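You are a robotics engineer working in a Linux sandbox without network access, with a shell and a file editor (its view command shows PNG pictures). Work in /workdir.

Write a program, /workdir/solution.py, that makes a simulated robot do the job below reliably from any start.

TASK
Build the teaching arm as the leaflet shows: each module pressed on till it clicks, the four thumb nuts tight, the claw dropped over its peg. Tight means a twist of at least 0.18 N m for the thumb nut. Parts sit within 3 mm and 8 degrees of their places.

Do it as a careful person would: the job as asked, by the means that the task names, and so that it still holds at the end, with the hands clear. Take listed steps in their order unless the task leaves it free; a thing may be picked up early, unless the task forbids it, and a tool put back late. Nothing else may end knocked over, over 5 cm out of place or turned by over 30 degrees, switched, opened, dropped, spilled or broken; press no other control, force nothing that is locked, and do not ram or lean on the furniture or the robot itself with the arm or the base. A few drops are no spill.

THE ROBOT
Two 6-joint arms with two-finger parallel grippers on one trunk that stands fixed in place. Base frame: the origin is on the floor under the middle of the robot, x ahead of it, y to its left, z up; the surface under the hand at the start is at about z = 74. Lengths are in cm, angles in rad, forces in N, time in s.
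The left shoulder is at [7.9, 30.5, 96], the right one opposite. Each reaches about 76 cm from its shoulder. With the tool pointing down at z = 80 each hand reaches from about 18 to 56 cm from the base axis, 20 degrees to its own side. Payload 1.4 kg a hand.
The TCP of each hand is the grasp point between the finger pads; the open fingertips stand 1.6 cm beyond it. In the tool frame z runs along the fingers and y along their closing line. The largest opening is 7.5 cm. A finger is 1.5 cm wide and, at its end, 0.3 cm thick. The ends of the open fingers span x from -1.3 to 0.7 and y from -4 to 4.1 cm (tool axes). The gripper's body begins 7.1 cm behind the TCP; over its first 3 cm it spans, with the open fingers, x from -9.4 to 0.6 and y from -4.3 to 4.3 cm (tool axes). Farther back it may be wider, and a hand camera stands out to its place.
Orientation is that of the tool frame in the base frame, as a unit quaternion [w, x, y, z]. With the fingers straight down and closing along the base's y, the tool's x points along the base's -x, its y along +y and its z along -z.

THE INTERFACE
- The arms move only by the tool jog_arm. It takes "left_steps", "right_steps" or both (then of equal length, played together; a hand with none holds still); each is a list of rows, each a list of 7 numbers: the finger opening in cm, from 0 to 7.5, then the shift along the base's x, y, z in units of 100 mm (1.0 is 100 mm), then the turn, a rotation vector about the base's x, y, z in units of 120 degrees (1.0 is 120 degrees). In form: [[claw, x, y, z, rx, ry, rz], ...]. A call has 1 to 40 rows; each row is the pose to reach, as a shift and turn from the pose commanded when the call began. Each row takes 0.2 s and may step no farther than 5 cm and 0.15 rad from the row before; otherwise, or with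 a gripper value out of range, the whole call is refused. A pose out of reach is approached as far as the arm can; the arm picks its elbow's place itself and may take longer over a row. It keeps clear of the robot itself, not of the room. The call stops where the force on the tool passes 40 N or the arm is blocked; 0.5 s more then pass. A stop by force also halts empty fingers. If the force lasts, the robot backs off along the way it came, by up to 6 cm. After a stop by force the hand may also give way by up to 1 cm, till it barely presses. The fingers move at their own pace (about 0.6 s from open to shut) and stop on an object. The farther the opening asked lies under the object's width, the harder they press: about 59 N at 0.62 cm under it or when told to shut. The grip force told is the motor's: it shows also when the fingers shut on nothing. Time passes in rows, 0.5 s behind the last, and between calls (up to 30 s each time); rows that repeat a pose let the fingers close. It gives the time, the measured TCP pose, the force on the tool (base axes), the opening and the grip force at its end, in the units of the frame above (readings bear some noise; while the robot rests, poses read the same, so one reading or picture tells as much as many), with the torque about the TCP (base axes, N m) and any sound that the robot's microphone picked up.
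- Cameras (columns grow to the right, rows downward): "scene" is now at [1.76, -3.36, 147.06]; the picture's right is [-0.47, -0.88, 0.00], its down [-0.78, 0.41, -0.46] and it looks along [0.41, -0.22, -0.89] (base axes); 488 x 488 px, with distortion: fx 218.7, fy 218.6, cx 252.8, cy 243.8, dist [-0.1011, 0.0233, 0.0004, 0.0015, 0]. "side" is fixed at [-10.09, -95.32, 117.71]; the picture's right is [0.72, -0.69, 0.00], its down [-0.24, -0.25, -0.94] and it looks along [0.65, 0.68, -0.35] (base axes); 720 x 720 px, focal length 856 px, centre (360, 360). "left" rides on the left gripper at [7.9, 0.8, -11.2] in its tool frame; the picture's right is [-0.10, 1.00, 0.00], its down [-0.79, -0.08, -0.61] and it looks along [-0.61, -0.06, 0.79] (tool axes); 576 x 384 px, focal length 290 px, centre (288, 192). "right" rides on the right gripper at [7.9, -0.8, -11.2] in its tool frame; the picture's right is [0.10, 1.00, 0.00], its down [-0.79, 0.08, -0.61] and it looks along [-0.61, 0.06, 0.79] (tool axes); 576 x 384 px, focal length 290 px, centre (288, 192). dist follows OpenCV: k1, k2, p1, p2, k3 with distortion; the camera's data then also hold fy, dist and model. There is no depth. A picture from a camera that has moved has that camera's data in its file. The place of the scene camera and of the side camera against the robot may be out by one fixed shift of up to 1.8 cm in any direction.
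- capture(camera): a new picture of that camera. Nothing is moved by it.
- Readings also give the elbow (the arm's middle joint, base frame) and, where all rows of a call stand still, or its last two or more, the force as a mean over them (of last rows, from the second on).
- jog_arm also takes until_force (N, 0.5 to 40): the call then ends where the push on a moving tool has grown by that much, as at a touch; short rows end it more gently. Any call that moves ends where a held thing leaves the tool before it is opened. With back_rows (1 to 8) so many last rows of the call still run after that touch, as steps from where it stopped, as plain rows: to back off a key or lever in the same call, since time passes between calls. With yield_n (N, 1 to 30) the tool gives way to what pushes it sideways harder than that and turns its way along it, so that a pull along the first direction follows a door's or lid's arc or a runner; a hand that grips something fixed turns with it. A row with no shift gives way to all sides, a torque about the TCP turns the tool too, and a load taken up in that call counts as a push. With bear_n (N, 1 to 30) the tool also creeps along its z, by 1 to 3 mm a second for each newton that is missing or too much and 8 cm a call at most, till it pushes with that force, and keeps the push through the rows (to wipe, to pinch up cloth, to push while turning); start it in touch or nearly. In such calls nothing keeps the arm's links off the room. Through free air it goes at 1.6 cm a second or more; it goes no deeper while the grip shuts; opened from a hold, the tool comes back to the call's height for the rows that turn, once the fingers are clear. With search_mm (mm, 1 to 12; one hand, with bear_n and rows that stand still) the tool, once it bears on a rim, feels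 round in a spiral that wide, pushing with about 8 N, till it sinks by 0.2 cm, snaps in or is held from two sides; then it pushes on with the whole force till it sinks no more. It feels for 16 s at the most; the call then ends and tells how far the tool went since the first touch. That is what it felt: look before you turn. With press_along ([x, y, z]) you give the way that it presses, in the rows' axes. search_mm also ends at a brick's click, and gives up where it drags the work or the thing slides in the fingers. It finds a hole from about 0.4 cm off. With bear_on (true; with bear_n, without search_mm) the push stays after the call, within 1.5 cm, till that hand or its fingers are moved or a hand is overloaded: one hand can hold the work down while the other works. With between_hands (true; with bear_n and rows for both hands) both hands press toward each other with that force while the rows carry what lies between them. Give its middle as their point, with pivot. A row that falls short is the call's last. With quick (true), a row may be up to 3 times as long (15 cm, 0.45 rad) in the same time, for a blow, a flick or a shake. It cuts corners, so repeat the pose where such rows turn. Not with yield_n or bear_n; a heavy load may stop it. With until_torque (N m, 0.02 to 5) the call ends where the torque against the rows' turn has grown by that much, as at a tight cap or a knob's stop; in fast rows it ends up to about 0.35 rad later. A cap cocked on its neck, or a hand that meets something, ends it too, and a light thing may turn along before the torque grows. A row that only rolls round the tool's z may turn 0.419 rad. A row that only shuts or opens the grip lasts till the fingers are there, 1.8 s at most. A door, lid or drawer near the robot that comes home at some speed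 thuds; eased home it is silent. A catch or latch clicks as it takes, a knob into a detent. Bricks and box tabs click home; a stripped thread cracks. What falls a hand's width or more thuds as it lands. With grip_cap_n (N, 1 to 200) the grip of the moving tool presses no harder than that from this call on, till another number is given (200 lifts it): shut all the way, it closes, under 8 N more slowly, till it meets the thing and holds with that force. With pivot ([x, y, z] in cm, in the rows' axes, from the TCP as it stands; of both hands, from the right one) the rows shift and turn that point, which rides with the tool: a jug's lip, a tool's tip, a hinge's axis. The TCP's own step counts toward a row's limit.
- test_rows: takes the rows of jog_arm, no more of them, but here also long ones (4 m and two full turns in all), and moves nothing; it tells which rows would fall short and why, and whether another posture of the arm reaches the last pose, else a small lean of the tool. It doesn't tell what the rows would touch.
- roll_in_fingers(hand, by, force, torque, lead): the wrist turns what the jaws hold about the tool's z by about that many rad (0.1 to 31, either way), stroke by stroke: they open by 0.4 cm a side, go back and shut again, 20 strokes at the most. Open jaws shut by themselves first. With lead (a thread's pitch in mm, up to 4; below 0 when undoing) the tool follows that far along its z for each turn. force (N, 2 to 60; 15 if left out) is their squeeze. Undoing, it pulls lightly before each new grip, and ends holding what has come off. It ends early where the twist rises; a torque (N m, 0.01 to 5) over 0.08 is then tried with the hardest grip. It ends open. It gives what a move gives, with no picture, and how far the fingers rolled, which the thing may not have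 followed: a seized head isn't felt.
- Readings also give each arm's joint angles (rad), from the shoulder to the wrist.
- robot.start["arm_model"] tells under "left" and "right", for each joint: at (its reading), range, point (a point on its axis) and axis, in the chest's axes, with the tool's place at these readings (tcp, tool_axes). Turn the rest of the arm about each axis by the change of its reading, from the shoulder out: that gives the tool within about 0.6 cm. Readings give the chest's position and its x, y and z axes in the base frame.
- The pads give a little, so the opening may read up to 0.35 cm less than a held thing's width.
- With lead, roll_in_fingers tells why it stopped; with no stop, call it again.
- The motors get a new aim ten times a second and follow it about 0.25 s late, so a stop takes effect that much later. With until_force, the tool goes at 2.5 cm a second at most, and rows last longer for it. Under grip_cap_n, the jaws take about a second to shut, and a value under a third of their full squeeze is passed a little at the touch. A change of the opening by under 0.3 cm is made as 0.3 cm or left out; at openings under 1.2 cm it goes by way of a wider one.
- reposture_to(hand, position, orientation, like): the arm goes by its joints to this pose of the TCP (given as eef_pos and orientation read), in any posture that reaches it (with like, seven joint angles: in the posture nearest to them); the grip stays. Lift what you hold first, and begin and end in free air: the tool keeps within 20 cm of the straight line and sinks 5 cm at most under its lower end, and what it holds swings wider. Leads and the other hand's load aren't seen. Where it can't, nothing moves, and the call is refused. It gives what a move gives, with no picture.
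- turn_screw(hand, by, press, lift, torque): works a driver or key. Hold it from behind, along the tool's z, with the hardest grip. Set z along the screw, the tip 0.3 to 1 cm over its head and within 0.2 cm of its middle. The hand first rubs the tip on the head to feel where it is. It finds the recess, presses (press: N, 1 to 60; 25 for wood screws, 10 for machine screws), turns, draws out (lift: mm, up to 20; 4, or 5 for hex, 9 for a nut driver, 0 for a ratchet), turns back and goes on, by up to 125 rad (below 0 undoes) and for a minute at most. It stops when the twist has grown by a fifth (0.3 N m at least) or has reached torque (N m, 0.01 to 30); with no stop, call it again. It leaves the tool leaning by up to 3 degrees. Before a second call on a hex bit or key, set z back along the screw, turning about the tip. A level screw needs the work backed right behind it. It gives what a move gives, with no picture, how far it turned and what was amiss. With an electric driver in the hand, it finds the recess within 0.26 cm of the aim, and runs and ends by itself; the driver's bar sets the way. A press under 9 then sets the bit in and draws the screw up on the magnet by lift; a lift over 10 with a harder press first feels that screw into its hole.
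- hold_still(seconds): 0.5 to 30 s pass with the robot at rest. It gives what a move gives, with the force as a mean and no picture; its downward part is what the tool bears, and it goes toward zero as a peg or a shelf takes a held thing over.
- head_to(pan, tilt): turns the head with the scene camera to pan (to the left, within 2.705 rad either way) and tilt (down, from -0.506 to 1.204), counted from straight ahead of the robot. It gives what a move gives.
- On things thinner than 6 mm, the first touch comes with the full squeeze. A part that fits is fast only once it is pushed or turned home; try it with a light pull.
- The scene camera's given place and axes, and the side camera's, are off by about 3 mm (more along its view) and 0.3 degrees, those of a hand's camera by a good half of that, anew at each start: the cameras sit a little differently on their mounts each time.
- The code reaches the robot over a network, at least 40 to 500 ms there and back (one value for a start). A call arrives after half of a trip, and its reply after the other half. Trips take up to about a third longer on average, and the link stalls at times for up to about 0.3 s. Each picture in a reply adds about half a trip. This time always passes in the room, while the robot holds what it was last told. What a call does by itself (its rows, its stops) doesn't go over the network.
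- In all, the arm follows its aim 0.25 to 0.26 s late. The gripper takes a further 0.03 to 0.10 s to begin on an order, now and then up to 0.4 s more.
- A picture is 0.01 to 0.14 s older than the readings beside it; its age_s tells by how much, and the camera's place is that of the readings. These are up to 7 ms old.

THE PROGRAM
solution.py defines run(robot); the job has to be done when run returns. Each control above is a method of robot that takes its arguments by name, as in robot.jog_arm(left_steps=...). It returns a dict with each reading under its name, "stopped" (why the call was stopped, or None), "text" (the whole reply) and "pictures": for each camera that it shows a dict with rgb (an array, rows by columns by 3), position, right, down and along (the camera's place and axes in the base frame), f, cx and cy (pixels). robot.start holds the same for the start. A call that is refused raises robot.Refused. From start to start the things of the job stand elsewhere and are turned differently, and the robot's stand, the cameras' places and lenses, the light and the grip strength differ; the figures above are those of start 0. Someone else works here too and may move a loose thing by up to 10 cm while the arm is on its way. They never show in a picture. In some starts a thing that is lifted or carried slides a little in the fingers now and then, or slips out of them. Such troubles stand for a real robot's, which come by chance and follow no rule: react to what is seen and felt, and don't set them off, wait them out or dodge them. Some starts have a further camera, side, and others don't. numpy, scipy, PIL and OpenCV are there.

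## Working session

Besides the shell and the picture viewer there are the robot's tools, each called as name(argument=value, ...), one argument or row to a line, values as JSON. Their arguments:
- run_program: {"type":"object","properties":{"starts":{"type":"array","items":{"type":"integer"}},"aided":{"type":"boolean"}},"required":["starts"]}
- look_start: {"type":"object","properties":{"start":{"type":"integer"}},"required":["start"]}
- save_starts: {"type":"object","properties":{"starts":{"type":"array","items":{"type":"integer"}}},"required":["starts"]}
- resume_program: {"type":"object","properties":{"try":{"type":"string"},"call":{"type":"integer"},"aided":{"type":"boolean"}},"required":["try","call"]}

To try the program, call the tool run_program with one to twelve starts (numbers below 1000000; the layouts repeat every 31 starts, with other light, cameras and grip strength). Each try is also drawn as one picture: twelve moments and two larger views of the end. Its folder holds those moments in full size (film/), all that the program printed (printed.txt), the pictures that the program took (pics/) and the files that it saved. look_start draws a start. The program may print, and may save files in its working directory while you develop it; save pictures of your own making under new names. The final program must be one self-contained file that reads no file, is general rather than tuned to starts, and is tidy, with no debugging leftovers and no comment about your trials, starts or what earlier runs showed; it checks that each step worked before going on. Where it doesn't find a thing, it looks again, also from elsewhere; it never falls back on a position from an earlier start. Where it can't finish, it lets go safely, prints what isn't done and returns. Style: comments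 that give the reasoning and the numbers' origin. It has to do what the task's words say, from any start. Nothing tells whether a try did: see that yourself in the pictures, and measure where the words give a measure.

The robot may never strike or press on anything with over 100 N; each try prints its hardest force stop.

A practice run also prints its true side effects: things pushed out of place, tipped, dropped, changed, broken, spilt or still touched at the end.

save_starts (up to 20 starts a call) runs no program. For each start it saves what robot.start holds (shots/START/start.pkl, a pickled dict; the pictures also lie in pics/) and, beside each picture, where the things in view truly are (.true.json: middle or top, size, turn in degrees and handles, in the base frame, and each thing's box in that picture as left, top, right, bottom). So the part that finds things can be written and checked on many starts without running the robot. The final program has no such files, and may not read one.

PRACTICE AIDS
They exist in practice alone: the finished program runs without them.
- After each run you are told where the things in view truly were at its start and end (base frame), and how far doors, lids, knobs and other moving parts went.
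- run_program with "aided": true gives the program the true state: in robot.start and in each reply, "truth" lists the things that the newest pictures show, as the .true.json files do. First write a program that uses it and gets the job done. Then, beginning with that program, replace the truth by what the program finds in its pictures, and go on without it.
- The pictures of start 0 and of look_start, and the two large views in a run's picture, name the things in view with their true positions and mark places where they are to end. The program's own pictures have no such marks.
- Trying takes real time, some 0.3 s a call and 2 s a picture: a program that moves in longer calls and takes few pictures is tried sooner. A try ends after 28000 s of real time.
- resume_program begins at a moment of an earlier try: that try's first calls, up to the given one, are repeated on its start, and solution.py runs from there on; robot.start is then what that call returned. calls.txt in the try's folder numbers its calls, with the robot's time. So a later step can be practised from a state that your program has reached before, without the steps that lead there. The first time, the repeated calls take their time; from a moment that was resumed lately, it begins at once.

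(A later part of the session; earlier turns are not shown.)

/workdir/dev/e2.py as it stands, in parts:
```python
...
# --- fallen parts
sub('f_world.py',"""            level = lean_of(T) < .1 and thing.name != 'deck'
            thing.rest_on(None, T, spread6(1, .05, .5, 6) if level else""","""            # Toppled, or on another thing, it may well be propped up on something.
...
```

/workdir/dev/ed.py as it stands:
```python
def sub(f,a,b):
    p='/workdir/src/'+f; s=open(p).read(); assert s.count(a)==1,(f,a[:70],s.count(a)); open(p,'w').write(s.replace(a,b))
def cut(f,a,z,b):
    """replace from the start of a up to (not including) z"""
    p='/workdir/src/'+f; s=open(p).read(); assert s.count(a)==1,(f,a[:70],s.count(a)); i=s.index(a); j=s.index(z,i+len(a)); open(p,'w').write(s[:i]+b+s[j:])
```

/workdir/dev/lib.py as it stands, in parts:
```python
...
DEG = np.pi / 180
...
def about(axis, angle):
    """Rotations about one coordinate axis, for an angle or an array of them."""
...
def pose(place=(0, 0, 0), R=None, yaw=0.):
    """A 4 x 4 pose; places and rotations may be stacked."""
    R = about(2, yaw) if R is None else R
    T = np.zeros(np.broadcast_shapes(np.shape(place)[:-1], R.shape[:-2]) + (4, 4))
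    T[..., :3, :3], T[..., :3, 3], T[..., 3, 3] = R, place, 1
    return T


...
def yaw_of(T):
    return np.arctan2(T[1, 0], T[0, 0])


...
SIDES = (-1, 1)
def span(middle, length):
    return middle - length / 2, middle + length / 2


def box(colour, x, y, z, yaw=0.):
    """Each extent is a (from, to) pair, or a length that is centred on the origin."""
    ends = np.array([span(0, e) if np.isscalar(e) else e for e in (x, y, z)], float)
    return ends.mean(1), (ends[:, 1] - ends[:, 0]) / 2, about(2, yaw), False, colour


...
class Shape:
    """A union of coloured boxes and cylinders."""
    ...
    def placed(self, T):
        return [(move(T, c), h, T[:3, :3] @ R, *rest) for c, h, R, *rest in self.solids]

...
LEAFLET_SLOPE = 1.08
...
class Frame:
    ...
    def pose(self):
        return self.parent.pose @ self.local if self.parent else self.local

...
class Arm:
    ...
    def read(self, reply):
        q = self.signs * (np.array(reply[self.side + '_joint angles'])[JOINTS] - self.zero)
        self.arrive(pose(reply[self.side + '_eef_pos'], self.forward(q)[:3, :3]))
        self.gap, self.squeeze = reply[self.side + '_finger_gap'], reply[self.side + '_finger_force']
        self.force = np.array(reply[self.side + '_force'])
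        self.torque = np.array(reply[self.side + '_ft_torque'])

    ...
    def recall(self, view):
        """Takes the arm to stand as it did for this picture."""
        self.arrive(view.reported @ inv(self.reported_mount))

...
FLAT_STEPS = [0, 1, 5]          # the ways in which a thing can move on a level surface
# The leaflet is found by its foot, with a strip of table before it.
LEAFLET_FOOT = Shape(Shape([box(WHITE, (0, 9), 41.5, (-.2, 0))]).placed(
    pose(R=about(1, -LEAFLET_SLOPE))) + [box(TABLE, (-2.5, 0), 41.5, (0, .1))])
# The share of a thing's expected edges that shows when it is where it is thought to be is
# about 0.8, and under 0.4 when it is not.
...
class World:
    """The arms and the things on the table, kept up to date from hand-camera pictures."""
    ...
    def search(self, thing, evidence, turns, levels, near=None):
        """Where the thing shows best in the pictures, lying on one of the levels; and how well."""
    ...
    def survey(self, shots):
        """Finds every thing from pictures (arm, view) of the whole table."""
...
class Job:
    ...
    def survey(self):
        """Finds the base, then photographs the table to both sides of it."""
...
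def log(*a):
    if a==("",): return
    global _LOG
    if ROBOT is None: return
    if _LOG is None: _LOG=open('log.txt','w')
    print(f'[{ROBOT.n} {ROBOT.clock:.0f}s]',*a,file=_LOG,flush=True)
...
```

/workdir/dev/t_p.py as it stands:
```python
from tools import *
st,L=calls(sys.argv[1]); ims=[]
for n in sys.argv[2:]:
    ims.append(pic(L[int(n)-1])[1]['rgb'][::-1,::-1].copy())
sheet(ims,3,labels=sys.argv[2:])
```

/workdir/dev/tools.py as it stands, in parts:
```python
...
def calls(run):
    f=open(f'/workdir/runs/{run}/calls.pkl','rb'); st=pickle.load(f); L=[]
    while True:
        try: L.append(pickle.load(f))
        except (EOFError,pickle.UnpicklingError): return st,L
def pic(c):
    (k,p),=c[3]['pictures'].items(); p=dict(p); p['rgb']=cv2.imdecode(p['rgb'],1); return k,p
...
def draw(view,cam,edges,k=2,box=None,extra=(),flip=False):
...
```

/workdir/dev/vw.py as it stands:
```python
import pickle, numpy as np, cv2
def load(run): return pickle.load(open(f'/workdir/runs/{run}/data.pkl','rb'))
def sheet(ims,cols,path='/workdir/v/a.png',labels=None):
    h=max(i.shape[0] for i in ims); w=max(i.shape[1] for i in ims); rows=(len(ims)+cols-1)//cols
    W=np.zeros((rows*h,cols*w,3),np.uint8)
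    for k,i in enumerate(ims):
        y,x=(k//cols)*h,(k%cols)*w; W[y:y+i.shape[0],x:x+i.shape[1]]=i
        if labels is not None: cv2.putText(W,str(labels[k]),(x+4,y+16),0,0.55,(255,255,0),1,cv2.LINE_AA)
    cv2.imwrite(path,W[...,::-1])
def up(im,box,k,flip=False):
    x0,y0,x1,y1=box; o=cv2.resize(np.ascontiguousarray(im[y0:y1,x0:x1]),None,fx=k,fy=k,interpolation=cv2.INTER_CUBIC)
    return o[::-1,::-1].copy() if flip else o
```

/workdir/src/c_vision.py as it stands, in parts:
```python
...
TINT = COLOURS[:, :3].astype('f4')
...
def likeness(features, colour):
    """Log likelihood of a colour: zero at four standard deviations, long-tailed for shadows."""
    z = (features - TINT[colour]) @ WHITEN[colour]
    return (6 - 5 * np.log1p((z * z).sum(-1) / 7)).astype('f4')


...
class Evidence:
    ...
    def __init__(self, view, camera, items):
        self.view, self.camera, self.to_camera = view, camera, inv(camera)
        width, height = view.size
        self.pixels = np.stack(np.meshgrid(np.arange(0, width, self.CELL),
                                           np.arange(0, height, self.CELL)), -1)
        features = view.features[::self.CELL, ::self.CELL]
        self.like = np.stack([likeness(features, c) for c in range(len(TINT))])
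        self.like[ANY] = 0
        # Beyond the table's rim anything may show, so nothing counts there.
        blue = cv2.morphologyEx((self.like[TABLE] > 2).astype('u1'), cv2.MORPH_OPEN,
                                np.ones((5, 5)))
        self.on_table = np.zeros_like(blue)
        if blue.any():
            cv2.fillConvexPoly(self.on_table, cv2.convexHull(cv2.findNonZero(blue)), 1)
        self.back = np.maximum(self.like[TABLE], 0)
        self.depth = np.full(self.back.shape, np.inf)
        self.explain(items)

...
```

```bash
cd /workdir; sed -n 200,440p src/g_plan.py
```

```text
            up = RESTS[rest][2]
            ground, top = shape.extent(up)
            floor, best, top = ((ground + .25, self.centre @ up, top - .1) if rest
                                else (hold.floor, hold.best, hold.top))
            tips = ((self.TIPS - PAD) @ (up @ R)).min()
            # Tilted far, the hand has to take hold higher up to keep camera and heel off the table.
            hand = ((HAND_BALLS[:, :3] - PAD) @ (up @ R) - HAND_BALLS[:, 3]).min()
            height = max(best, floor - tips)
            shallow = max(0, min(ground + .45 - hand, top - .75 - tips) - height)
            self.centre += up * (height + shallow - self.centre @ up)
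        self.pose = pose(self.centre - R @ PAD + beyond * about(2, heading + skew)[:, 0], R)
        self.width = hold.width
        if skew:
            skin = shape.skin()[0] - self.centre
            near = (skin[:, 2] > tips) & (np.linalg.norm(skin[:, :2], axis=1) < hold.width / 2 + 1)
            self.width = max(hold.width, 2 * abs(skin[near] @ R[:, 1]).max() + .1)
        # The more the tool is tilted, the flatter the camera sees a joint and the more a push slides.
        slants = np.arctan2(*-(RESTS[list(rests), 2] @ R)[:, [0, 2]].T)
        self.cost = 2.5 * ((slants - 10 * DEG) ** 2).max() + hold.cost + 6 * abs(skew)
        # Met askew, a part swings away about its near corner. It springs out of the fingers if
        # that leaves them only its top edge or the rim of a boss.
        short = abs(hold.width / 2 * abs(np.sin(skew)) - beyond)
        self.cost += (20 if hold.boss else 3) * short + (8 if skew else 2) * shallow

    @property
    def standoff(self):
        """How far the tool has to draw back for its fingertips to be 2 cm clear of the part."""
        distances = np.arange(4.5, 12, .5)
        tips = move(self.pose, np.outer(1.65 - distances, UP))
        return distances[np.argmax(self.shape.distance(tips) > 2)]


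def back(T, distance):
    """A tool's pose drawn back along its fingers."""
    return T @ pose(-UP * distance)


@functools.cache
def grips_of(part, fitting):
    """The grips for fitting a part, or those for merely moving it, which may be rougher."""
    grips = []
    for hold, tilt in itertools.product(part.holds, [*range(-20, 51, 5), 53, 55, 56, 57]):
        round_hold = hold.closing is None
        rough = tilt > 50 and not (fitting or round_hold or part.kind == 'deck')
        grips += [Grip(SHAPES[part.kind], hold, heading * DEG, tilt * DEG, skew * DEG, beyond)
                  for heading in (range(0, 360, 15) if round_hold
                                  else (hold.closing + 90, hold.closing + 270))
                  for skew in (range(-36, 37, 9) if rough else [0])
                  for beyond in ((0, .2, .4) if skew else [0])]
    costs = np.array([grip.cost for grip in grips]) * (1 if fitting else .3)
    return grips, np.array([grip.pose for grip in grips]), costs


@functools.cache
def toppled_grips(part, rests):
    """The grips that serve both of two ways to lie: closing level, and tilted 55 degrees at most."""
    ups, grips = RESTS[list(rests), 2], []
    for hold, heading, tilt in itertools.product(part.holds, range(0, 360, 90), range(-180, 180, 5)):
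        R = tool_axes(heading * DEG, tilt * DEG)
        if ((hold.closing is None or (heading - hold.closing) % 180)
                and abs(ups @ R[:, 1]).max() < .1 and (ups @ R[:, 2]).max() < -.57):
            grips.append(Grip(SHAPES[part.kind], hold, heading * DEG, tilt * DEG, rests=rests))
    return (grips, np.array([grip.pose for grip in grips]).reshape(-1, 4, 4),
            .3 * np.array([grip.cost for grip in grips]))


def strain(arm, poses, rise):
    """How awkward it is to go straight up by rise from these tool poses; inf if impossible."""
    qs = np.array([arm.joints_for(raised(poses, height)) for height in (-.5, rise)])
    room = arm.room(qs).min(0)
    cost = (np.maximum(.3 - room, 0) * 6) ** 2 + .3 * np.nan_to_num(qs[0, ..., 4:] ** 2).sum(-1)
    return np.where(room > .05, cost, np.inf)


def hand_room(world, arm, thing, poses, grip, rise, spares):
    """The widest of these extra openings with which the hand has room, and how much it has."""
    poses = [*poses, *(back(poses[-1], d) for d in (1.5, 3, 5)),
             *(raised(poses[0], h) for h in (rise / 2, rise))]
    qs = arm.joints_for(np.array(poses))
    if not np.isfinite(qs).all():
        return None, -1
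    for spare in spares:
        opening = min(grip.width + min(spare, grip.hold.spare), WIDEST)
        free = clearance(world, arm, qs, opening, ignore=[thing],
                         floor=TABLE_Z - .3 * (grip.hold.floor == 0)).min()
        if free > .05:
            break
    return opening, free


def plan_move(world, part, source, target, fitting, whim):
    """The easiest arm and grip for taking a part from one pose to another: a Plan, or None.

    whim(n) gives random costs, so that a fresh attempt does not repeat a grip that failed.
    """
    thing, rests = world[part.name], (rest_of(source), rest_of(target))
    grips, poses, costs = toppled_grips(part, rests) if any(rests) else grips_of(part, fitting)
    rise = part.depth + 2 if fitting else 2.5
    ends = pose(yaw=np.array([0, FIRST_TURN] if fitting and part.kind == 'nut' else [0.]))
    # A part that is round all over may arrive turned any way.
    any_way = part.kind in ('nut', 'spacer') and not rests[1]
    spins = pose(yaw=np.arange(0, 360, 15 if any_way else 360) * DEG)
    options = []
    for arm in world.arms:
        cost = strain(arm, source @ poses, 3.5) + costs + whim(len(grips))
        able = np.flatnonzero(np.isfinite(cost))
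        for spin in spins if len(able) else []:
            there = strain(arm, (target @ spin @ ends)[:, None] @ poses[able], rise).mean(0)
            options += [(c, arm, grips[k], spin) for c, k in zip(cost[able] + there, able)
                        if np.isfinite(c)]
    best, checked = None, {}
    for cost, arm, grip, spin in sorted(options, key=lambda option: option[0])[:400]:
        if best and cost > best.cost:
            break
        if (arm, grip) not in checked:
            checked[arm, grip] = hand_room(world, arm, thing, [source @ grip.pose], grip, 3.5,
                                           (2.4, 1.6, 1.1))
        opening, free = checked[arm, grip]
        if free < 0:
            continue
        release, free_there = hand_room(world, arm, thing, target @ spin @ ends @ grip.pose, grip,
                                        rise, (1.4, .9))
        cost += .6 * (grip.width + grip.hold.spare - opening)
        cost += 3 * max(0, .2 - min(free, free_there))
        if free_there > 0 and (not best or cost < best.cost):
            best = Plan(cost, arm, grip, spin, opening, release)
    return best


def free_spots(world, thing, rest=0):
    """Poses of a thing that lies in this way on bare table, before and beside the base."""
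    shape, y = thing.shape, world['base'].pose[1, 3]
    places = np.array([(x, y + dy, TABLE_Z) for x in range(33, 58, 4) for dy in range(-32, 33, 4)])
    free = np.min([t.shape.distance(move(inv(t.pose), places + UP))
                   for t in world.known(but=[thing])], 0)
    places = places[free > shape.radius + 2] + UP * np.ptp(shape.extent(RESTS[rest][2])) / 2
    turns = about(2, np.arange(0, 360, 30) * DEG) @ RESTS[rest]
    return pose(places[:, None], turns).reshape(-1, 4, 4) @ pose(-shape.middle)


def rough_costs(world, grips, spots, end=None, rise=3.5):
    """For each spot the least cost of having a part there, and at the pose end in the same grip."""
    (_, poses, costs), least = grips, np.full(len(spots), np.inf)
    for arm in world.arms:
        cost = costs if end is None else costs + strain(arm, end @ poses, rise)
        best = [k for k in np.argsort(cost)[:14] if np.isfinite(cost[k])]
        if best and len(spots):
            through = strain(arm, spots[:, None] @ poses[best], 3.5) + cost[best]
            least = np.minimum(least, through.min(1))
    return least


def plan_stopover(world, part, source, target, whim):
    """A spot on the table by way of which a part reaches its seat with ease.

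    The hand takes a new grip there, or the other hand takes over. Returns the cost of the second
    move, the spot and the plan of the first move, or None.
    """
    spots = free_spots(world, world[part.name])
    total = (.5 * rough_costs(world, grips_of(part, False), spots, source) + whim(len(spots))
             + rough_costs(world, grips_of(part, True), spots, target, part.depth + 2))
    found = []
    for k in np.argsort(total)[:60:3]:
        first = np.isfinite(total[k]) and plan_move(world, part, source, spots[k], False, whim)
        second = first and plan_move(world, part, spots[k], target, True, whim)
        if second:
            found.append((second.cost + .2 * first.cost, spots[k], first))
        if len(found) == 3:
            break
    return min(found, key=lambda option: option[0], default=None)


def plan_righting(world, part, source, whim, may_turn=True):
    """The spot and plan for tipping a toppled part a quarter turn nearer to upright, or None.

    The hand comes tilted one way and leaves tilted the other. Where the part points the wrong way
    for that, the plan only lays it down turned round, on a spot from which it can go on.
    """
    rest = rest_of(source)
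    for new in [*(range(1, 5) if rest == 5 else [0])] + may_turn * [rest]:
        spots = free_spots(world, world[part.name], new)
        total = rough_costs(world, toppled_grips(part, (rest, new)), spots, source)
        if 0 < new < 5:
            total += rough_costs(world, toppled_grips(part, (new, 0)), spots)
        for k in np.argsort(total + whim(len(spots)))[:200:7]:
            plan = np.isfinite(total[k]) and plan_move(world, part, source, spots[k], False, whim)
            if plan and (not new or plan_righting(world, part, spots[k], whim, False)):
                return spots[k], plan
    return None


class Swing:
    """How a hand swings about a nut's axis: clockwise from the first heading to the last.

    Upright, the hand reaches only the near studs; the farther it is tilted, the wider the circle
    that the wrist has to go round.
    """

    HOLD = Hold(None, 0, 0, 2.5, .35, 0, 0)         # with the fingertips well above the deck

    def __init__(self, arm, tilt):
        self.arm, self.grip = arm, Grip(SHAPES['nut'], self.HOLD, 0, tilt)
        # The lagging joints cut that circle by about 2 mm at this many radians a row.
        self.stride = 18.5 * DEG * min(1, np.sqrt(.25 / np.sin(tilt)))
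        self.first = self.last = 0.

    def at(self, place, heading):
        return pose(place, yaw=heading) @ self.grip.pose

    def lay_out(self, world, nut, place, opening, crook):
        """Finds the widest range with room for the hand and the elbow crooked at least so far."""
        way = place - self.arm.foot
        headings = np.arctan2(way[1], way[0]) + np.arange(100, -101, -5) * DEG
        qs = self.arm.joints_for(self.at(place, headings))
        able = (self.arm.room(qs) > .08) & (self.arm.crook(qs) > crook)
        if able.sum() > 6:
            able[able] = clearance(world, self.arm, qs[able], opening, ignore=[nut]) > 0
        runs = [list(run) for ok, run in itertools.groupby(range(len(able)), able.item) if ok]
        self.first, self.last = headings[max(runs, key=len, default=[0])][[0, -1]]
        return self.first - self.last > 29 * DEG

    def seconds(self):
        """The time for six turns; each stroke takes 3.5 s more for the fingers and a picture."""
        sweep = self.first - self.last
        return 12 * np.pi / sweep * (.4 * sweep / self.stride + 3.5)


def plan_swing(world, nut, place, opening, last_arm):
    """The swing that runs a nut down soonest, with a bent elbow and little tilt if it can."""
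    for crook in (Arm.STRETCHED + .05, .35, 0):
        swings = [Swing(arm, tilt * DEG) for arm in world.arms for tilt in range(5, 56, 5)]
        swings = [swing for swing in swings if swing.lay_out(world, nut, place, opening, crook)]
        if swings:
            return min(swings, key=lambda swing: swing.seconds() + 130 * swing.grip.tilt ** 2
                       + 12 * (swing.arm is not last_arm))
    raise Setback('no hand has room to turn it')
```

```bash
cd /workdir/dev; grep -h "^\[\(70\|72\|74\|76\|81\) .*look" ../runs/036_start261/log.txt | cut -c1-150; python t_p.py 036_start261 70 72 81; sed -n 60,196p ../src/d_belief.py
```

```text
[70 116s] look base:0.71 tray:0.77 deck:0.65 board:0.78 battery:0.78 servo:0.76 spacer 1:0.76 spacer 2:0.79 spacer 3:0.77 nut 1:0.84
[72 124s] look base:0.77 deck:0.75 board:0.79 battery:0.81 forearm:0.71 servo:0.37 elbow:0.85
[72 124s] look base:0.77 deck:0.75 board:0.79 battery:0.81 forearm:0.71 servo:0.39 elbow:0.85
[72 124s] look base:0.81 deck:0.75 board:0.79 battery:0.81 forearm:0.71 servo:0.53 elbow:0.85
[74 127s] look base:0.75 deck:0.73 board:0.77 battery:0.80 forearm:0.69 servo:0.39
[74 127s] look base:0.75 deck:0.73 board:0.77 battery:0.80 forearm:0.69 servo:0.36
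[74 127s] look base:0.80 deck:0.75 board:0.79 battery:0.81 forearm:0.73 servo:0.52
[76 130s] look base:0.19 deck:0.14 board:0.08 battery:0.12 forearm:0.14 servo:0.39
[76 130s] look base:0.20 deck:0.15 board:0.08 battery:0.12 forearm:0.15 servo:0.36
[76 130s] look base:0.22 deck:0.15 board:0.08 battery:0.13 forearm:0.13 servo:0.53
[76 130s] look base:0.76 deck:0.75 board:0.78 battery:0.81 forearm:0.71 servo:0.38
[76 130s] look base:0.76 deck:0.75 board:0.78 battery:0.81 forearm:0.72 servo:0.39
[81 142s] look base:0.55 deck:0.70 servo:0.39
[81 142s] look base:0.55 deck:0.70 servo:0.39
[81 142s] look base:0.55 deck:0.70 servo:0.81
[81 142s] look base:0.54 deck:0.70 servo:0.81
class Frame:
    """An uncertain pose within a parent frame (None: the robot's base frame)."""

    def __init__(self, kalman, parent, local, spread):
        self.kalman, self.parent, self.local = kalman, parent, local
        kalman.enrol(self, spread)

    def shift(self, step):
        self.local = nudged(self.local, step)

    @property
    def pose(self):
        return self.parent.pose @ self.local if self.parent else self.local

    def locate(self):
        """The pose in the base frame and its slopes with respect to the filter's state."""
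        T, slopes = (self.parent.locate() if self.parent
                     else (np.eye(4), np.zeros((6, len(self.kalman.cov)))))
        R = T[:3, :3]
        slopes[:3] -= cross_matrix(R @ self.local[:3, 3]) @ slopes[3:]
        slopes[:3, self.index[:3]] += R
        slopes[3:, self.index[3:]] += R
        return T @ self.local, slopes

    def within(self, other):
        """As locate, but in the axes of another frame."""
        return relative(other.locate(), self.locate()) if other else self.locate()

    def attach(self, parent):
        """Rides with a new parent from now on, without moving."""
        self.local, slopes = self.within(parent)
        self.parent = parent
        cov = self.kalman.cov
        cov[self.index] = slopes @ cov
        cov[:, self.index] = cov @ slopes.T

    def insist(self, other, wanted, spread):
        """Feeds in that the pose within the other frame is the wanted one."""
        T, slopes = self.within(other)
        self.kalman.observe(slopes, step_between(T, wanted), spread)


def relative(outer, inner):
    (A, slopes_a), (B, slopes_b) = outer, inner
    slopes = slopes_b - slopes_a
    slopes[:3] += cross_matrix(B[:3, 3] - A[:3, 3]) @ slopes_a[3:]
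    R = A[:3, :3].T
    return inv(A) @ B, np.vstack([R @ slopes[:3], R @ slopes[3:]])


def spread6(across, up, lean, yaw):
    return np.array([across, across, up, lean * DEG, lean * DEG, yaw * DEG])


class Thing(Frame):
    def __init__(self, kalman, name):
        super().__init__(kalman, None, np.eye(4), np.zeros(6))
        self.name, self.kind = name, name.rstrip(' 1234')
        self.shape = SHAPES[self.kind]
        self.found = self.fitted = False
        self.support = 0.

    def chain(self):
        """This thing, the one that it stands on, and so on down."""
        return [self] + (self.parent.chain() if isinstance(self.parent, Thing) else [])

    @property
    def known(self):
        return all(thing.found for thing in self.chain())

    def rest_on(self, parent, local, spread):
        self.parent, self.local, self.found = parent, local, True
        self.kalman.fade(self, 0, spread)


def fit_edges(kalman, view, camera, things, others, ceiling=14.):
    """Pulls the filter's state until the edges of the things lie on those in the picture.

    Returns the step made, the fall in covariance that goes with it, and each thing's edges.
    others() gives what else may hide them, as (shape, pose in the base frame).
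    """
    total, drop = np.zeros(len(kalman.cov)), np.zeros_like(kalman.cov)
    edges = {}
    while True:
        eye = camera.locate()
        to_camera = inv(eye[0])
        placed = [relative(eye, thing.locate()) for thing in things]
        items = [(thing.shape, T) for thing, (T, _) in zip(things, placed)]
        items += [(shape, to_camera @ T) for shape, T in others()]
        table = to_camera @ pose(UP * TABLE_Z)
        edges, slopes, reaches = {}, [], []
        for k, (thing, (T, slope)) in enumerate(zip(things, placed)):
            doubt = np.sqrt(np.maximum(((slope @ (kalman.cov - drop)) * slope).sum(1), 0))
            play = doubt[:3].max() + .5 * thing.shape.radius * doubt[3:].max()
            distance = max(np.linalg.norm(move(T, thing.shape.middle)), 8)
            reach = np.ceil(np.clip(2.5 + 2.5 * play * view.focal / distance, 3, ceiling))
            found = Edges(view, items, k, table, reach)
            if found.count:
                edges[thing] = found
                slopes.append(slope)
                reaches.append(reach)
        if not edges:
            return total, drop, edges
        slopes = np.vstack(slopes)
        spread = kalman.cov @ slopes.T
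        prior = slopes @ spread
        for share in np.geomspace(.6, .25, 5):
            to_camera = inv(camera.pose)
            info, pull = np.zeros_like(prior), np.zeros(len(prior))
            for k, ((thing, found), reach) in enumerate(zip(edges.items(), reaches)):
                T = to_camera @ thing.pose
                blur = share * reach
                residual, weight, slope = found.system(T, blur)
                weighted = slope.T * weight / (1.3 * blur) ** 2
                # Blur and bevels bias all edges of a thing alike, which caps what they can tell.
                distance = np.linalg.norm(T[:3, 3])
                ray = T[:3, 3] / distance
                floor = np.diag([(.25 * distance / view.focal) ** 2] * 3
                                + [(distance / view.focal * .3 / thing.shape.radius) ** 2] * 3)
                floor[:3, :3] += np.outer(ray, ray) * (
                    .2 * distance ** 2 / view.focal / thing.shape.radius) ** 2
                damping = np.linalg.inv(np.eye(6) + weighted @ slope @ floor)
                rows = slice(6 * k, 6 * k + 6)
                info[rows, rows] = damping @ weighted @ slope
                pull[rows] = damping @ weighted @ residual
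            gain = spread @ np.linalg.inv(np.eye(len(prior)) + info @ prior)
            step = gain @ (pull + info @ (slopes @ total))
            kalman.shift(step - total)
            total = step
        drop = gain @ info @ spread.T
        if max(reaches) <= 4:
            break
        ceiling = max(4., np.ceil(max(reaches) / 2))
    to_camera = inv(camera.pose)
    for thing, found in edges.items():
        found.system(to_camera @ thing.pose, 1.)
    return total, drop, edges
```

View /workdir/v/a.png

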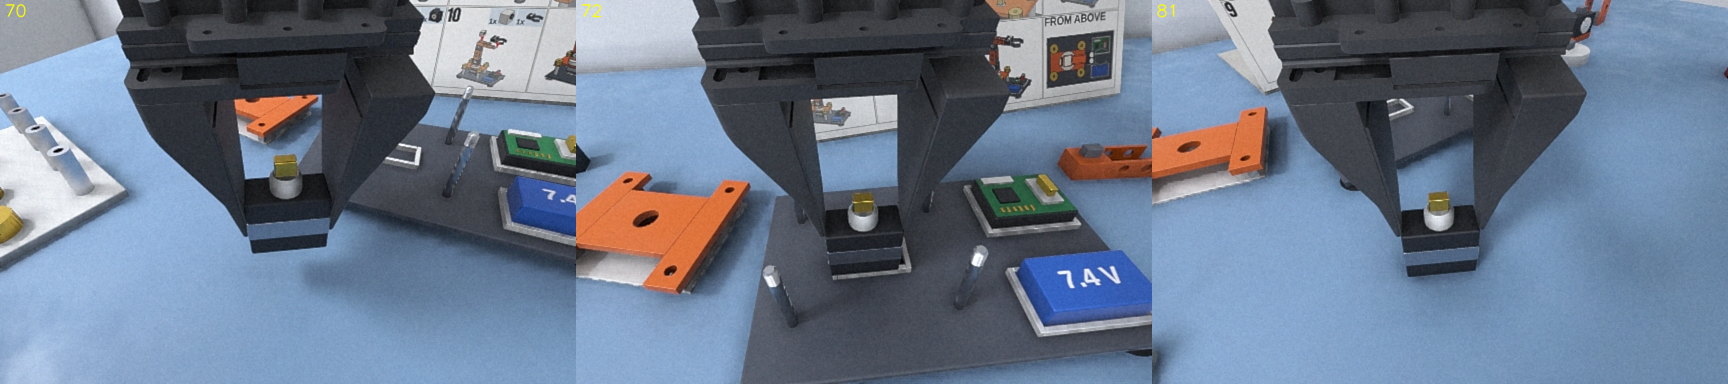

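```bash
cd /workdir/dev; cat > t_slip.py <<'E'
from tools import *
import re
for d in sorted(sum([glob.glob(f'/workdir/runs/{r}_*') for r in sys.argv[1:]],[])):
    T=open(d+'/log.txt').read(); L=None
    C=open(d+'/calls.txt').read().split('\n')
    for m in re.finditer(r'\[(\d+) (\d+)s\] SETBACK (.*?) stopped in row (\d+) \((\w+) hand\): the held thing left.*?\| (.*)',T):
        n=int(m[1]); 
        lift=re.findall(r'\[(\d+) (\d+)s\]   gripped',T[:m.start()])[-1]
        rest=T[m.end():]
        sk=re.search(r'SEEK .*?\[(.*?)\]',rest); ex=re.search(r'(examined .*?\[(.*?)\] (\S+))|=====',rest)
        nxt=re.findall(r'===== (righting|stopover)?',rest)[:4]
        print(d[-12:],n,m[3],'row',m[4],'t',int(m[2])-int(lift[1]),m[6].split()[-3].split(':')[0],'| at',sk and ' '.join(sk[1].split()),'| ex',ex and ex[2] and ' '.join(ex[2].split()),ex and ex[3])
E
python t_slip.py 027 028 029 030 033 035 036; grep -h "see enter F" ../runs/03[0356]_*/log.txt | python -c "
import sys,re,numpy as np
z=[float(re.search(r' F \[.*?([-\d.]+) *\] aim',l).group(1)) for l in sys.stdin]
print(len(z),np.sort(z)[-30:])"
```

```text
028_start129 231 deck row 7 t 5 bring | at 60.41 12.01 74. | ex None None
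028_start138 30 board row 23 t 8 bring | at 53.57 -1.71 74. | ex None None
033_start204 202 nut 1 row 8 t 5 bring | at 44.43 20.57 74.01 | ex 47.35 22.99 73.98 0.0
033_start205 195 deck row 4 t 2 lift | at 60.74 21.29 74. | ex None None
033_start205 229 nut 1 row 4 t 4 bring | at 42.98 21.2 74.01 | ex 42.66 21.79 75.21 3.6
033_start205 474 nut 2 row 1 t 223 visit | at None | ex None None
033_start211 792 forearm row 4 t 2 lift | at 64.59 -11.17 74.03 | ex 63.73 -10.44 74.01 0.2
033_start214 559 nut 4 row 1 t 139 run_down | at 75.22 -41.54 74.03 | ex None None
033_start215 192 deck row 4 t 2 lift | at 63.83 13.46 74. | ex None None
035_start228 267 nut 2 row 4 t 1 lift | at 42.44 6.48 74.01 | ex 42.43 6.46 74.9 0.6
035_start228 284 nut 2 row 4 t 2 lift | at 42.43 6.34 74.01 | ex 42.43 6.41 74.88 0.9
035_start230 260 nut 1 row 4 t 2 lift | at 33.58 31.85 74.01 | ex 34.44 31.34 75.11 2.7
035_start230 573 nut 4 row 5 t 4 bring | at 37.87 46.11 74.01 | ex 37.96 46.16 74.79 0.5
035_start240 753 nut 4 row 1 t 188 visit | at None | ex None None
035_start240 786 nut 4 row 1 t 228 visit | at None | ex None None
035_start243 64 servo row 1 t 3 bring | at 48.12 11.49 74. | ex 47.57 11.34 74.93 90.6
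036_start254 46 battery row 6 t 5 bring | at 48.83 -16.51 74. | ex 48.01 -18.85 74. 0.1
036_start259 251 nut 1 row 11 t 6 bring | at 46.13 -0.85 74.01 | ex 44.42 0.67 75.05 10.7
036_start259 623 shoulder row 6 t 6 bring | at 54.01 -50.93 74.03 | ex 49.88 -48.98 75.43 89.7
036_start259 642 shoulder row 29 t 19 travel | at 44.82 -53.96 74.03 | ex 44.62 -53.18 74.04 0.2
036_start265 570 nut 4 row 4 t 2 lift | at 45.16 39.39 74.01 | ex 46.36 38.71 75.08 7.5
036_start265 741 upper row 8 t 5 bring | at 59.53 -35.26 74. | ex 59.87 -40.45 75.5 89.4
036_start268 194 deck row 6 t 5 bring | at 62.84 17.22 74. | ex None None
036_start271 200 nut 1 row 4 t 2 lift | at 49.21 20.3 74.01 | ex 49.29 20.18 74.78 0.3
036_start271 367 nut 2 row 8 t 5 bring | at 50.93 24.77 74.01 | ex 49.24 25.12 75.46 88.3
036_start271 907 nut 4 row 1 t 197 visit | at None | ex None None
2282 [ 2.9  2.9  2.9  3.   3.   3.1  3.1  3.1  3.1  3.1  3.1  3.2  3.2  3.2
  3.2  3.2  3.3  3.3  3.4  3.4  3.5  3.5  3.5  3.5  3.6  3.7  3.7  4.2
 18.8 31. ]
```

```bash
cd /workdir/dev; grep -n "ANY, TABLE\|ANY," ../src/a_geometry.py | head; sed -n '/^class Shape/,$p' ../src/a_geometry.py | head -110; cat tools.py; cat mk.py; ls ../runs | grep -c start; df -h /workdir | tail -1; ls ../runs/0[23]*/calls.pkl | wc -l
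```

```text
102:(ANY, TABLE, BLACK, SLATE, GREY, WHITE, ORANGE, GOLD, GREEN, RED, BLUE, ALU, STEEL,
class Shape:
    """A union of coloured boxes and cylinders."""

    def __init__(self, solids):
        self.solids = solids
        self.centre, self.half, self.axes, self.round, self.colour = map(np.array, zip(*solids))
        corners = CUBE * self.half[:, None] @ self.axes.transpose(0, 2, 1) + self.centre[:, None]
        self.low, self.high = corners.min((0, 1)), corners.max((0, 1))
        self.middle = (self.low + self.high) / 2
        self.radius = np.linalg.norm(self.high - self.low) / 2
        self._skin = None

    def placed(self, T):
        return [(move(T, c), h, T[:3, :3] @ R, *rest) for c, h, R, *rest in self.solids]

    def extent(self, direction):
        """How far the shape's box reaches back and forth along a direction."""
        reach = (self.middle + CUBE * (self.high - self.low) / 2) @ direction
        return reach.min(), reach.max()

    def on_table(self, T):
        """The pose under T in which the shape lies flat on the table."""
        rest = RESTS[rest_of(T)]
        return pose((*T[:2, 3], TABLE_Z - self.extent(rest[2])[0]),
                    about(2, yaw_of(T[:3, :3] @ rest.T)) @ rest)

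    def overturned(self, T):
        """The pose T with top and bottom exchanged."""
        return T @ pose(self.middle, RESTS[5]) @ pose(-self.middle)

    def distance(self, points):
        """Signed distance of the points from the surface."""
        local = (points - self.centre[:, None]) @ self.axes
        radial = np.linalg.norm(local[self.round, :, :2], axis=2)
        local[self.round, :, 0] = radial
        local[self.round, :, 1] = 0
        beyond = np.abs(local) - self.half[:, None]
        return (np.linalg.norm(np.maximum(beyond, 0), axis=2) + np.minimum(beyond.max(2), 0)).min(0)

    def cast(self, eye, rays):
        """Ray parameter, colour and normal at the first hit of each ray."""
        o = np.einsum('mji,mj->mi', self.axes, eye - self.centre)[:, :, None].astype('f4')
        d = (self.axes.transpose(0, 2, 1) @ rays.T).astype('f4') + 1e-9
        half = self.half[:, :, None].astype('f4')
        middle, width = -o / d, np.abs(half / d)
        near, far = middle - width, middle + width
        r = self.round
        if r.any():
            a = d[r, 0] ** 2 + d[r, 1] ** 2
            b = -(o[r, 0] * d[r, 0] + o[r, 1] * d[r, 1]) / a
            c = (half[r, 0] ** 2 - (o[r, 0] + b * d[r, 0]) ** 2 - (o[r, 1] + b * d[r, 1]) ** 2) / a
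            root = np.sign(c) * np.sqrt(np.abs(c))
            near[r, 0] = near[r, 1] = b - root
            far[r, 0] = far[r, 1] = b + root
        t = near.max(1)
        t[(t > far.min(1)) | (t < 0)] = np.inf
        solid, ray = t.argmin(0), np.arange(len(rays))
        t, face = t[solid, ray], near[solid, :, ray].argmax(1)
        normal = np.zeros((len(rays), 3))
        normal[ray, face] = -np.sign(d[solid, face, ray])
        wall = r[solid] & (face < 2) & np.isfinite(t)
        s = solid[wall]
        normal[wall, :2] = unit(o[s, :2, 0] + t[wall, None] * d[s, :2, ray[wall]])
        return t, self.colour[solid], np.einsum('nij,nj->ni', self.axes[solid], normal)

    def outline(self, eye, spacing):
        """Points and directions along the edges and rims that face the eye."""
        points, directions = [], []
        for centre, half, axes, is_round, _ in self.solids:
            e = axes.T @ (eye - centre)
            found, lines = [], []
            if is_round:
                count = max(8, int(2 * np.pi * half[0] / spacing))
                ring = about(2, np.arange(count) * 2 * np.pi / count)
                for end in SIDES:
                    seen = (end * e[2] > half[2]) | (ring[:, :, 0] @ e > half[0])
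                    if half[2] > .03 or end * e[2] > 0:
                        found.append((ring[seen, :, 0] + end * UP, ring[seen, :, 1]))
                off_axis = np.hypot(e[0], e[1])
                if off_axis > 1.05 * half[0]:
                    for side in SIDES:
                        angle = np.arctan2(e[1], e[0]) + side * np.arccos(half[0] / off_axis)
                        lines.append((2, about(2, angle)[:, 0]))
            else:
                for axis, a, b in itertools.product(range(3), SIDES, SIDES):
                    i, j = (axis + 1) % 3, (axis + 2) % 3
                    doubled = (half[i] < .03 and a * e[i] < 0) or (half[j] < .03 and b * e[j] < 0)
                    if (a * e[i] > half[i] or b * e[j] > half[j]) and not doubled:
                        lines.append((axis, np.roll([0., a, b], axis)))
            for axis, through in lines:
                count = int(2 * half[axis] / spacing + .5)
                along = np.tile(np.eye(3)[axis], (count, 1))
                found.append((through + along * (2 * np.arange(count)[:, None] + 1 - count)
                              / max(count, 1), along))
            for spots, along in found:
                points.append(centre + spots * half @ axes.T)
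                directions.append(along @ axes.T)
        return np.vstack(points), np.vstack(directions)

    def skin(self):
        """Points on the outer surface: places, normals, colours and the area of each."""
        if self._skin is None:
            spacing = .16 * self.radius ** .85
            patches = []
            for centre, half, axes, is_round, colour in self.solids:
                ticks = [np.linspace(-1, 1, n) * (h - .08) if n > 1 else np.zeros(1)
                         for h, n in zip(half, (2 * half / spacing + 1).astype(int))]
                faces = []
                for axis, side in itertools.product([2] if is_round else range(3), SIDES):
                    grid = [[side * half[i]] if i == axis else ticks[i] for i in range(3)]
import sys,pickle,json,time,glob,os; sys.path.insert(0,'/workdir/dev')
os.environ.setdefault('OPENBLAS_NUM_THREADS','1')
from lib import *
from vw import sheet,up
np.set_printoptions(precision=2,suppress=True,linewidth=200)
NAMES={'arm base':'base','battery pack':'battery','spacer':'spacer','deck plate':'deck','claw':'claw','control board':'board','radio module':'radio','base servo':'servo','thumb nut':'nut','turret disc':'disc','large joint servo':'shoulder'}
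def calls(run):
    f=open(f'/workdir/runs/{run}/calls.pkl','rb'); st=pickle.load(f); L=[]
    while True:
        try: L.append(pickle.load(f))
        except (EOFError,pickle.UnpicklingError): return st,L
def pic(c):
    (k,p),=c[3]['pictures'].items(); p=dict(p); p['rgb']=cv2.imdecode(p['rgb'],1); return k,p
def truth(start):
    o=[]
    for t in json.load(open(f'/workdir/shots/{start%31}/pics/000_left.true.json'))['things']:
        n=NAMES[t['name']]; T=pose((*t['centre'][:2],t['foot_top_z'][0]),yaw=np.radians(t['yaw'])); T=T@pose(-SHAPES[n].middle*[1,1,0]) if n=='claw' else T
        o.append((n,T))
    return o
def draw(view,cam,edges,k=2,box=None,extra=(),flip=False):
    im=cv2.resize(view.rgb.astype('u1'),None,fx=k,fy=k,interpolation=cv2.INTER_CUBIC); Ci=inv(cam)
    def dots(uv,cols):
        for p,c in zip((uv+.5)*k-.5,cols):
            if abs(p).max()<5000: cv2.circle(im,tuple(np.round(p*8).astype(int)),8,c,-1,cv2.LINE_AA,3)
    for t,e in edges.items(): dots(view.project(move(Ci@t.pose,e.points)),[(0,255,0) if h>.5 else (255,0,0) for h in e.hit])
    for sh,T in extra:
        T=Ci@T; P=move(T,sh.outline(-T[:3,3]@T[:3,:3],.25)[0]); P=P[P[:,2]>2]; dots(view.project(P),[(255,255,0)]*len(P))
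    if box: im=im[box[1]*k:box[3]*k,box[0]*k:box[2]*k]
    return im[::-1,::-1].copy() if flip else im
# builds solution.py for practice: library + recorder + a main file
import sys,glob
parts=[open(f).read() for f in sorted(glob.glob('/workdir/src/[a-z]_*.py'))]
lib=''.join(parts)+'\n'+open('/workdir/dev/rec.py').read()
open('/workdir/dev/lib.py','w').write(lib)
if len(sys.argv)>1:
    open('/workdir/solution.py','w').write(lib+'\n'+'\n'.join(open(f).read() for f in sys.argv[1:]))
180
/dev/vda        252G   21G   61G  26% /
123
```

```bash
cd /workdir/dev; sed -n 100,106p ../src/a_geometry.py; cat > t_leaf.py <<'E'
# replays the survey of recorded runs up to the leaflet, and compares ways to find it
from tools import *
import lib
class Replay:
    class Refused(Exception): pass
    def __init__(s,run,N=22):
        f=open(f'/workdir/runs/{run}/calls.pkl','rb'); s.start=pickle.load(f); s.L=[pickle.load(f) for _ in range(N)]; s.n=0; s.clock=0
    def __getattr__(s,name):
        if name.startswith('__'): raise AttributeError(name)
        def call(**kw):
            c=s.L[s.n]
            if c[1]!=name: raise SystemExit(f'diverged at {s.n+1}: {name} vs {c[1]}')
            s.n+=1; r=dict(c[3])
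            if r.get('pictures'): k,p=pic(c); r['pictures']={k:p}
            return r
        return call
class Done(Exception): pass
lib.snap=lambda *a:None
if __name__=='__main__':
  out={}
  for run in sys.argv[1:]:
    r=Replay(run); job=lib.Job(r); w=job.world
    def search(s,thing,*a,_f=lib.World.search,**k):
        if thing.name=='tray': raise Done
        return _f(s,thing,*a,**k)
    w.search=search.__get__(w)
    t=time.time()
    try: job.survey()
    except Done: pass
    except SystemExit as e: print(run,e); continue
    b=w['base'].pose; l=w['leaflet'].pose
    print(int(run.split('start')[1])%31,run,'rel',(l-b)[:2,3].round(1),'yaw',round(yaw_of(l)/DEG,1),'bright',w.arms[0].table_tint[2].round(2),round(time.time()-t),flush=True)
E
python - <<'E'
from ed import *
sub('f_world.py','''# The leaflet is found by its foot, with a strip of table before it.
LEAFLET_FOOT = Shape(Shape([box(WHITE, (0, 9), 41.5, (-.2, 0))]).placed(
    pose(R=about(1, -LEAFLET_SLOPE))) + [box(TABLE, (-2.5, 0), 41.5, (0, .1))])
''','''# The leaflet is found by its foot, with table before it and to both sides.
LEAFLET_FOOT = Shape(Shape([box(NOT_TABLE, (0, 5), 41.5, (-.2, 0))]).placed(
    pose(R=about(1, -LEAFLET_SLOPE))) + [box(TABLE, (-4, 0), 50., (0, .1))]
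    + [box(TABLE, (0, 3), span(s * 23.5, 4), (0, .1)) for s in SIDES])
''')
E
```

```text
# ---------------------------------------------------------------- solids

(ANY, TABLE, BLACK, SLATE, GREY, WHITE, ORANGE, GOLD, GREEN, RED, BLUE, ALU, STEEL,
 MIRROR, FINGER) = range(15)
CUBE = np.array(list(itertools.product((-1., 1.), repeat=3)))
SIDES = (-1, 1)
```

```bash
cd /workdir/dev; python - <<'E'
from ed import *
sub('a_geometry.py',''' MIRROR, FINGER) = range(15)''',''' MIRROR, FINGER, NOT_TABLE) = range(16)''')
sub('c_vision.py','''        self.like = np.stack([likeness(features, c) for c in range(len(TINT))])
''','''        self.like = np.stack([likeness(features, c) for c in range(len(TINT))]
                             + [-likeness(features, TABLE)])
''')
E
python mk.py; cd ../runs; R=$(ls -d 036_* 035_* 033_*); cd ../dev; echo $R | xargs -n 18 -P 2 python t_leaf.py | sort -n
```

```text
1 035_start218 rel [ 22.7 -10.3] yaw 3.3 bright 4.96 2
1 036_start249 rel [ 22.8 -10. ] yaw -4.8 bright 5.02 2
2 035_start219 rel [13.9 -0.2] yaw -7.8 bright 5.1 2
3 033_start189 rel [15.7  0.2] yaw -9.1 bright 5.17 2
4 035_start221 rel [14.9  6.1] yaw -6.0 bright 5.24 2
4 036_start252 rel [14.9  6.1] yaw -5.5 bright 5.04 2
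6 036_start254 rel [22.4 -8.6] yaw -6.8 bright 5.02 2
7 035_start224 rel [20.  -0.8] yaw -5.7 bright 5.06 2
9 035_start226 rel [21.7 -1.4] yaw -2.6 bright 5.11 2
9 036_start257 rel [20.9 -6.7] yaw 11.0 bright 5.15 2
10 033_start196 rel [13.9  1.6] yaw -11.3 bright 5.19 2
11 033_start197 rel [16.6  5.8] yaw -8.1 bright 5.08 2
11 035_start228 rel [18.3  6.5] yaw -4.7 bright 5.01 2
11 036_start259 rel [17.3  7.4] yaw -7.7 bright 5.36 2
13 033_start199 rel [15.2 -8.5] yaw 10.5 bright 5.08 2
13 035_start230 rel [14.8 -8.7] yaw 10.5 bright 5.11 2
13 036_start261 rel [15.4 -8.8] yaw 10.7 bright 5.11 2
16 035_start233 rel [16.1 -0.2] yaw 1.6 bright 4.94 2
16 036_start264 rel [15.8 -0.1] yaw 1.9 bright 5.17 2
17 033_start203 rel [17.3  2.3] yaw -2.5 bright 5.04 2
17 036_start265 rel [18.2  2.7] yaw -6.1 bright 5.14 2
18 033_start204 rel [16.  -8.9] yaw -2.6 bright 5.13 2
19 033_start205 rel [17.1 -3.2] yaw -1.7 bright 4.9 2
19 035_start236 rel [16.2 -0.2] yaw -5.8 bright 5.06 2
20 036_start268 rel [18.  -0.9] yaw 0.0 bright 5.1 2
22 033_start208 rel [19.3 -9.7] yaw 12.7 bright 4.89 2
23 035_start240 rel [ 13.3 -12.4] yaw 0.1 bright 5.15 2
23 036_start271 rel [ 14.3 -11.3] yaw -4.2 bright 5.05 2
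24 033_start210 rel [22.  -6.6] yaw 0.4 bright 5.15 2
25 033_start211 rel [17.6 11.1] yaw 4.1 bright 5.05 2
26 035_start243 rel [16.3 -0.4] yaw 2.0 bright 5.1 2
27 036_start275 rel [19.  -5.1] yaw 6.2 bright 5.03 2
28 033_start214 rel [ 11.4 -12.8] yaw 1.7 bright 5.14 2
29 033_start215 rel [22.7  5.5] yaw 0.3 bright 4.98 2
30 035_start247 rel [12.8 10.4] yaw -7.5 bright 5.17 2
30 036_start278 rel [12.9 10. ] yaw -8.1 bright 5.17 2
```

```bash
cd /workdir/dev; cat > t_leaf2.py <<'E'
from t_leaf import *
ims=[]
for run in sys.argv[1:]:
    r=Replay(run); job=lib.Job(r); w=job.world; S=[]
    def search(s,thing,*a,_f=lib.World.search,**k):
        if thing.name=='tray': raise Done
        return _f(s,thing,*a,**k)
    def survey(shots,_f=w.survey): S.extend(shots); _f(shots)
    w.search=search.__get__(w); w.survey=survey
    try: job.survey()
    except Done: pass
    l=w['leaflet'].pose; print(run,l[:2,3],yaw_of(l)/DEG)
    for k in (1,2,6):
        arm,view=S[k]; arm.recall(view)
        ims.append(draw(view,arm.camera.pose,{},1,extra=[(Shape(Shape([box(WHITE,(0,30),41.5,(-.05,0))]).placed(pose(R=about(1,-LEAFLET_SLOPE)))),l)],flip=True))
sheet(ims,3)
E
python t_leaf2.py 036_start259 036_start257 036_start261
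```

```text
036_start259 [ 66.07 -19.01] -7.707889282934685
036_start257 [ 71.72 -14.88] 10.978499225055383
036_start261 [66.82 -4.54] 10.709445950441237
```

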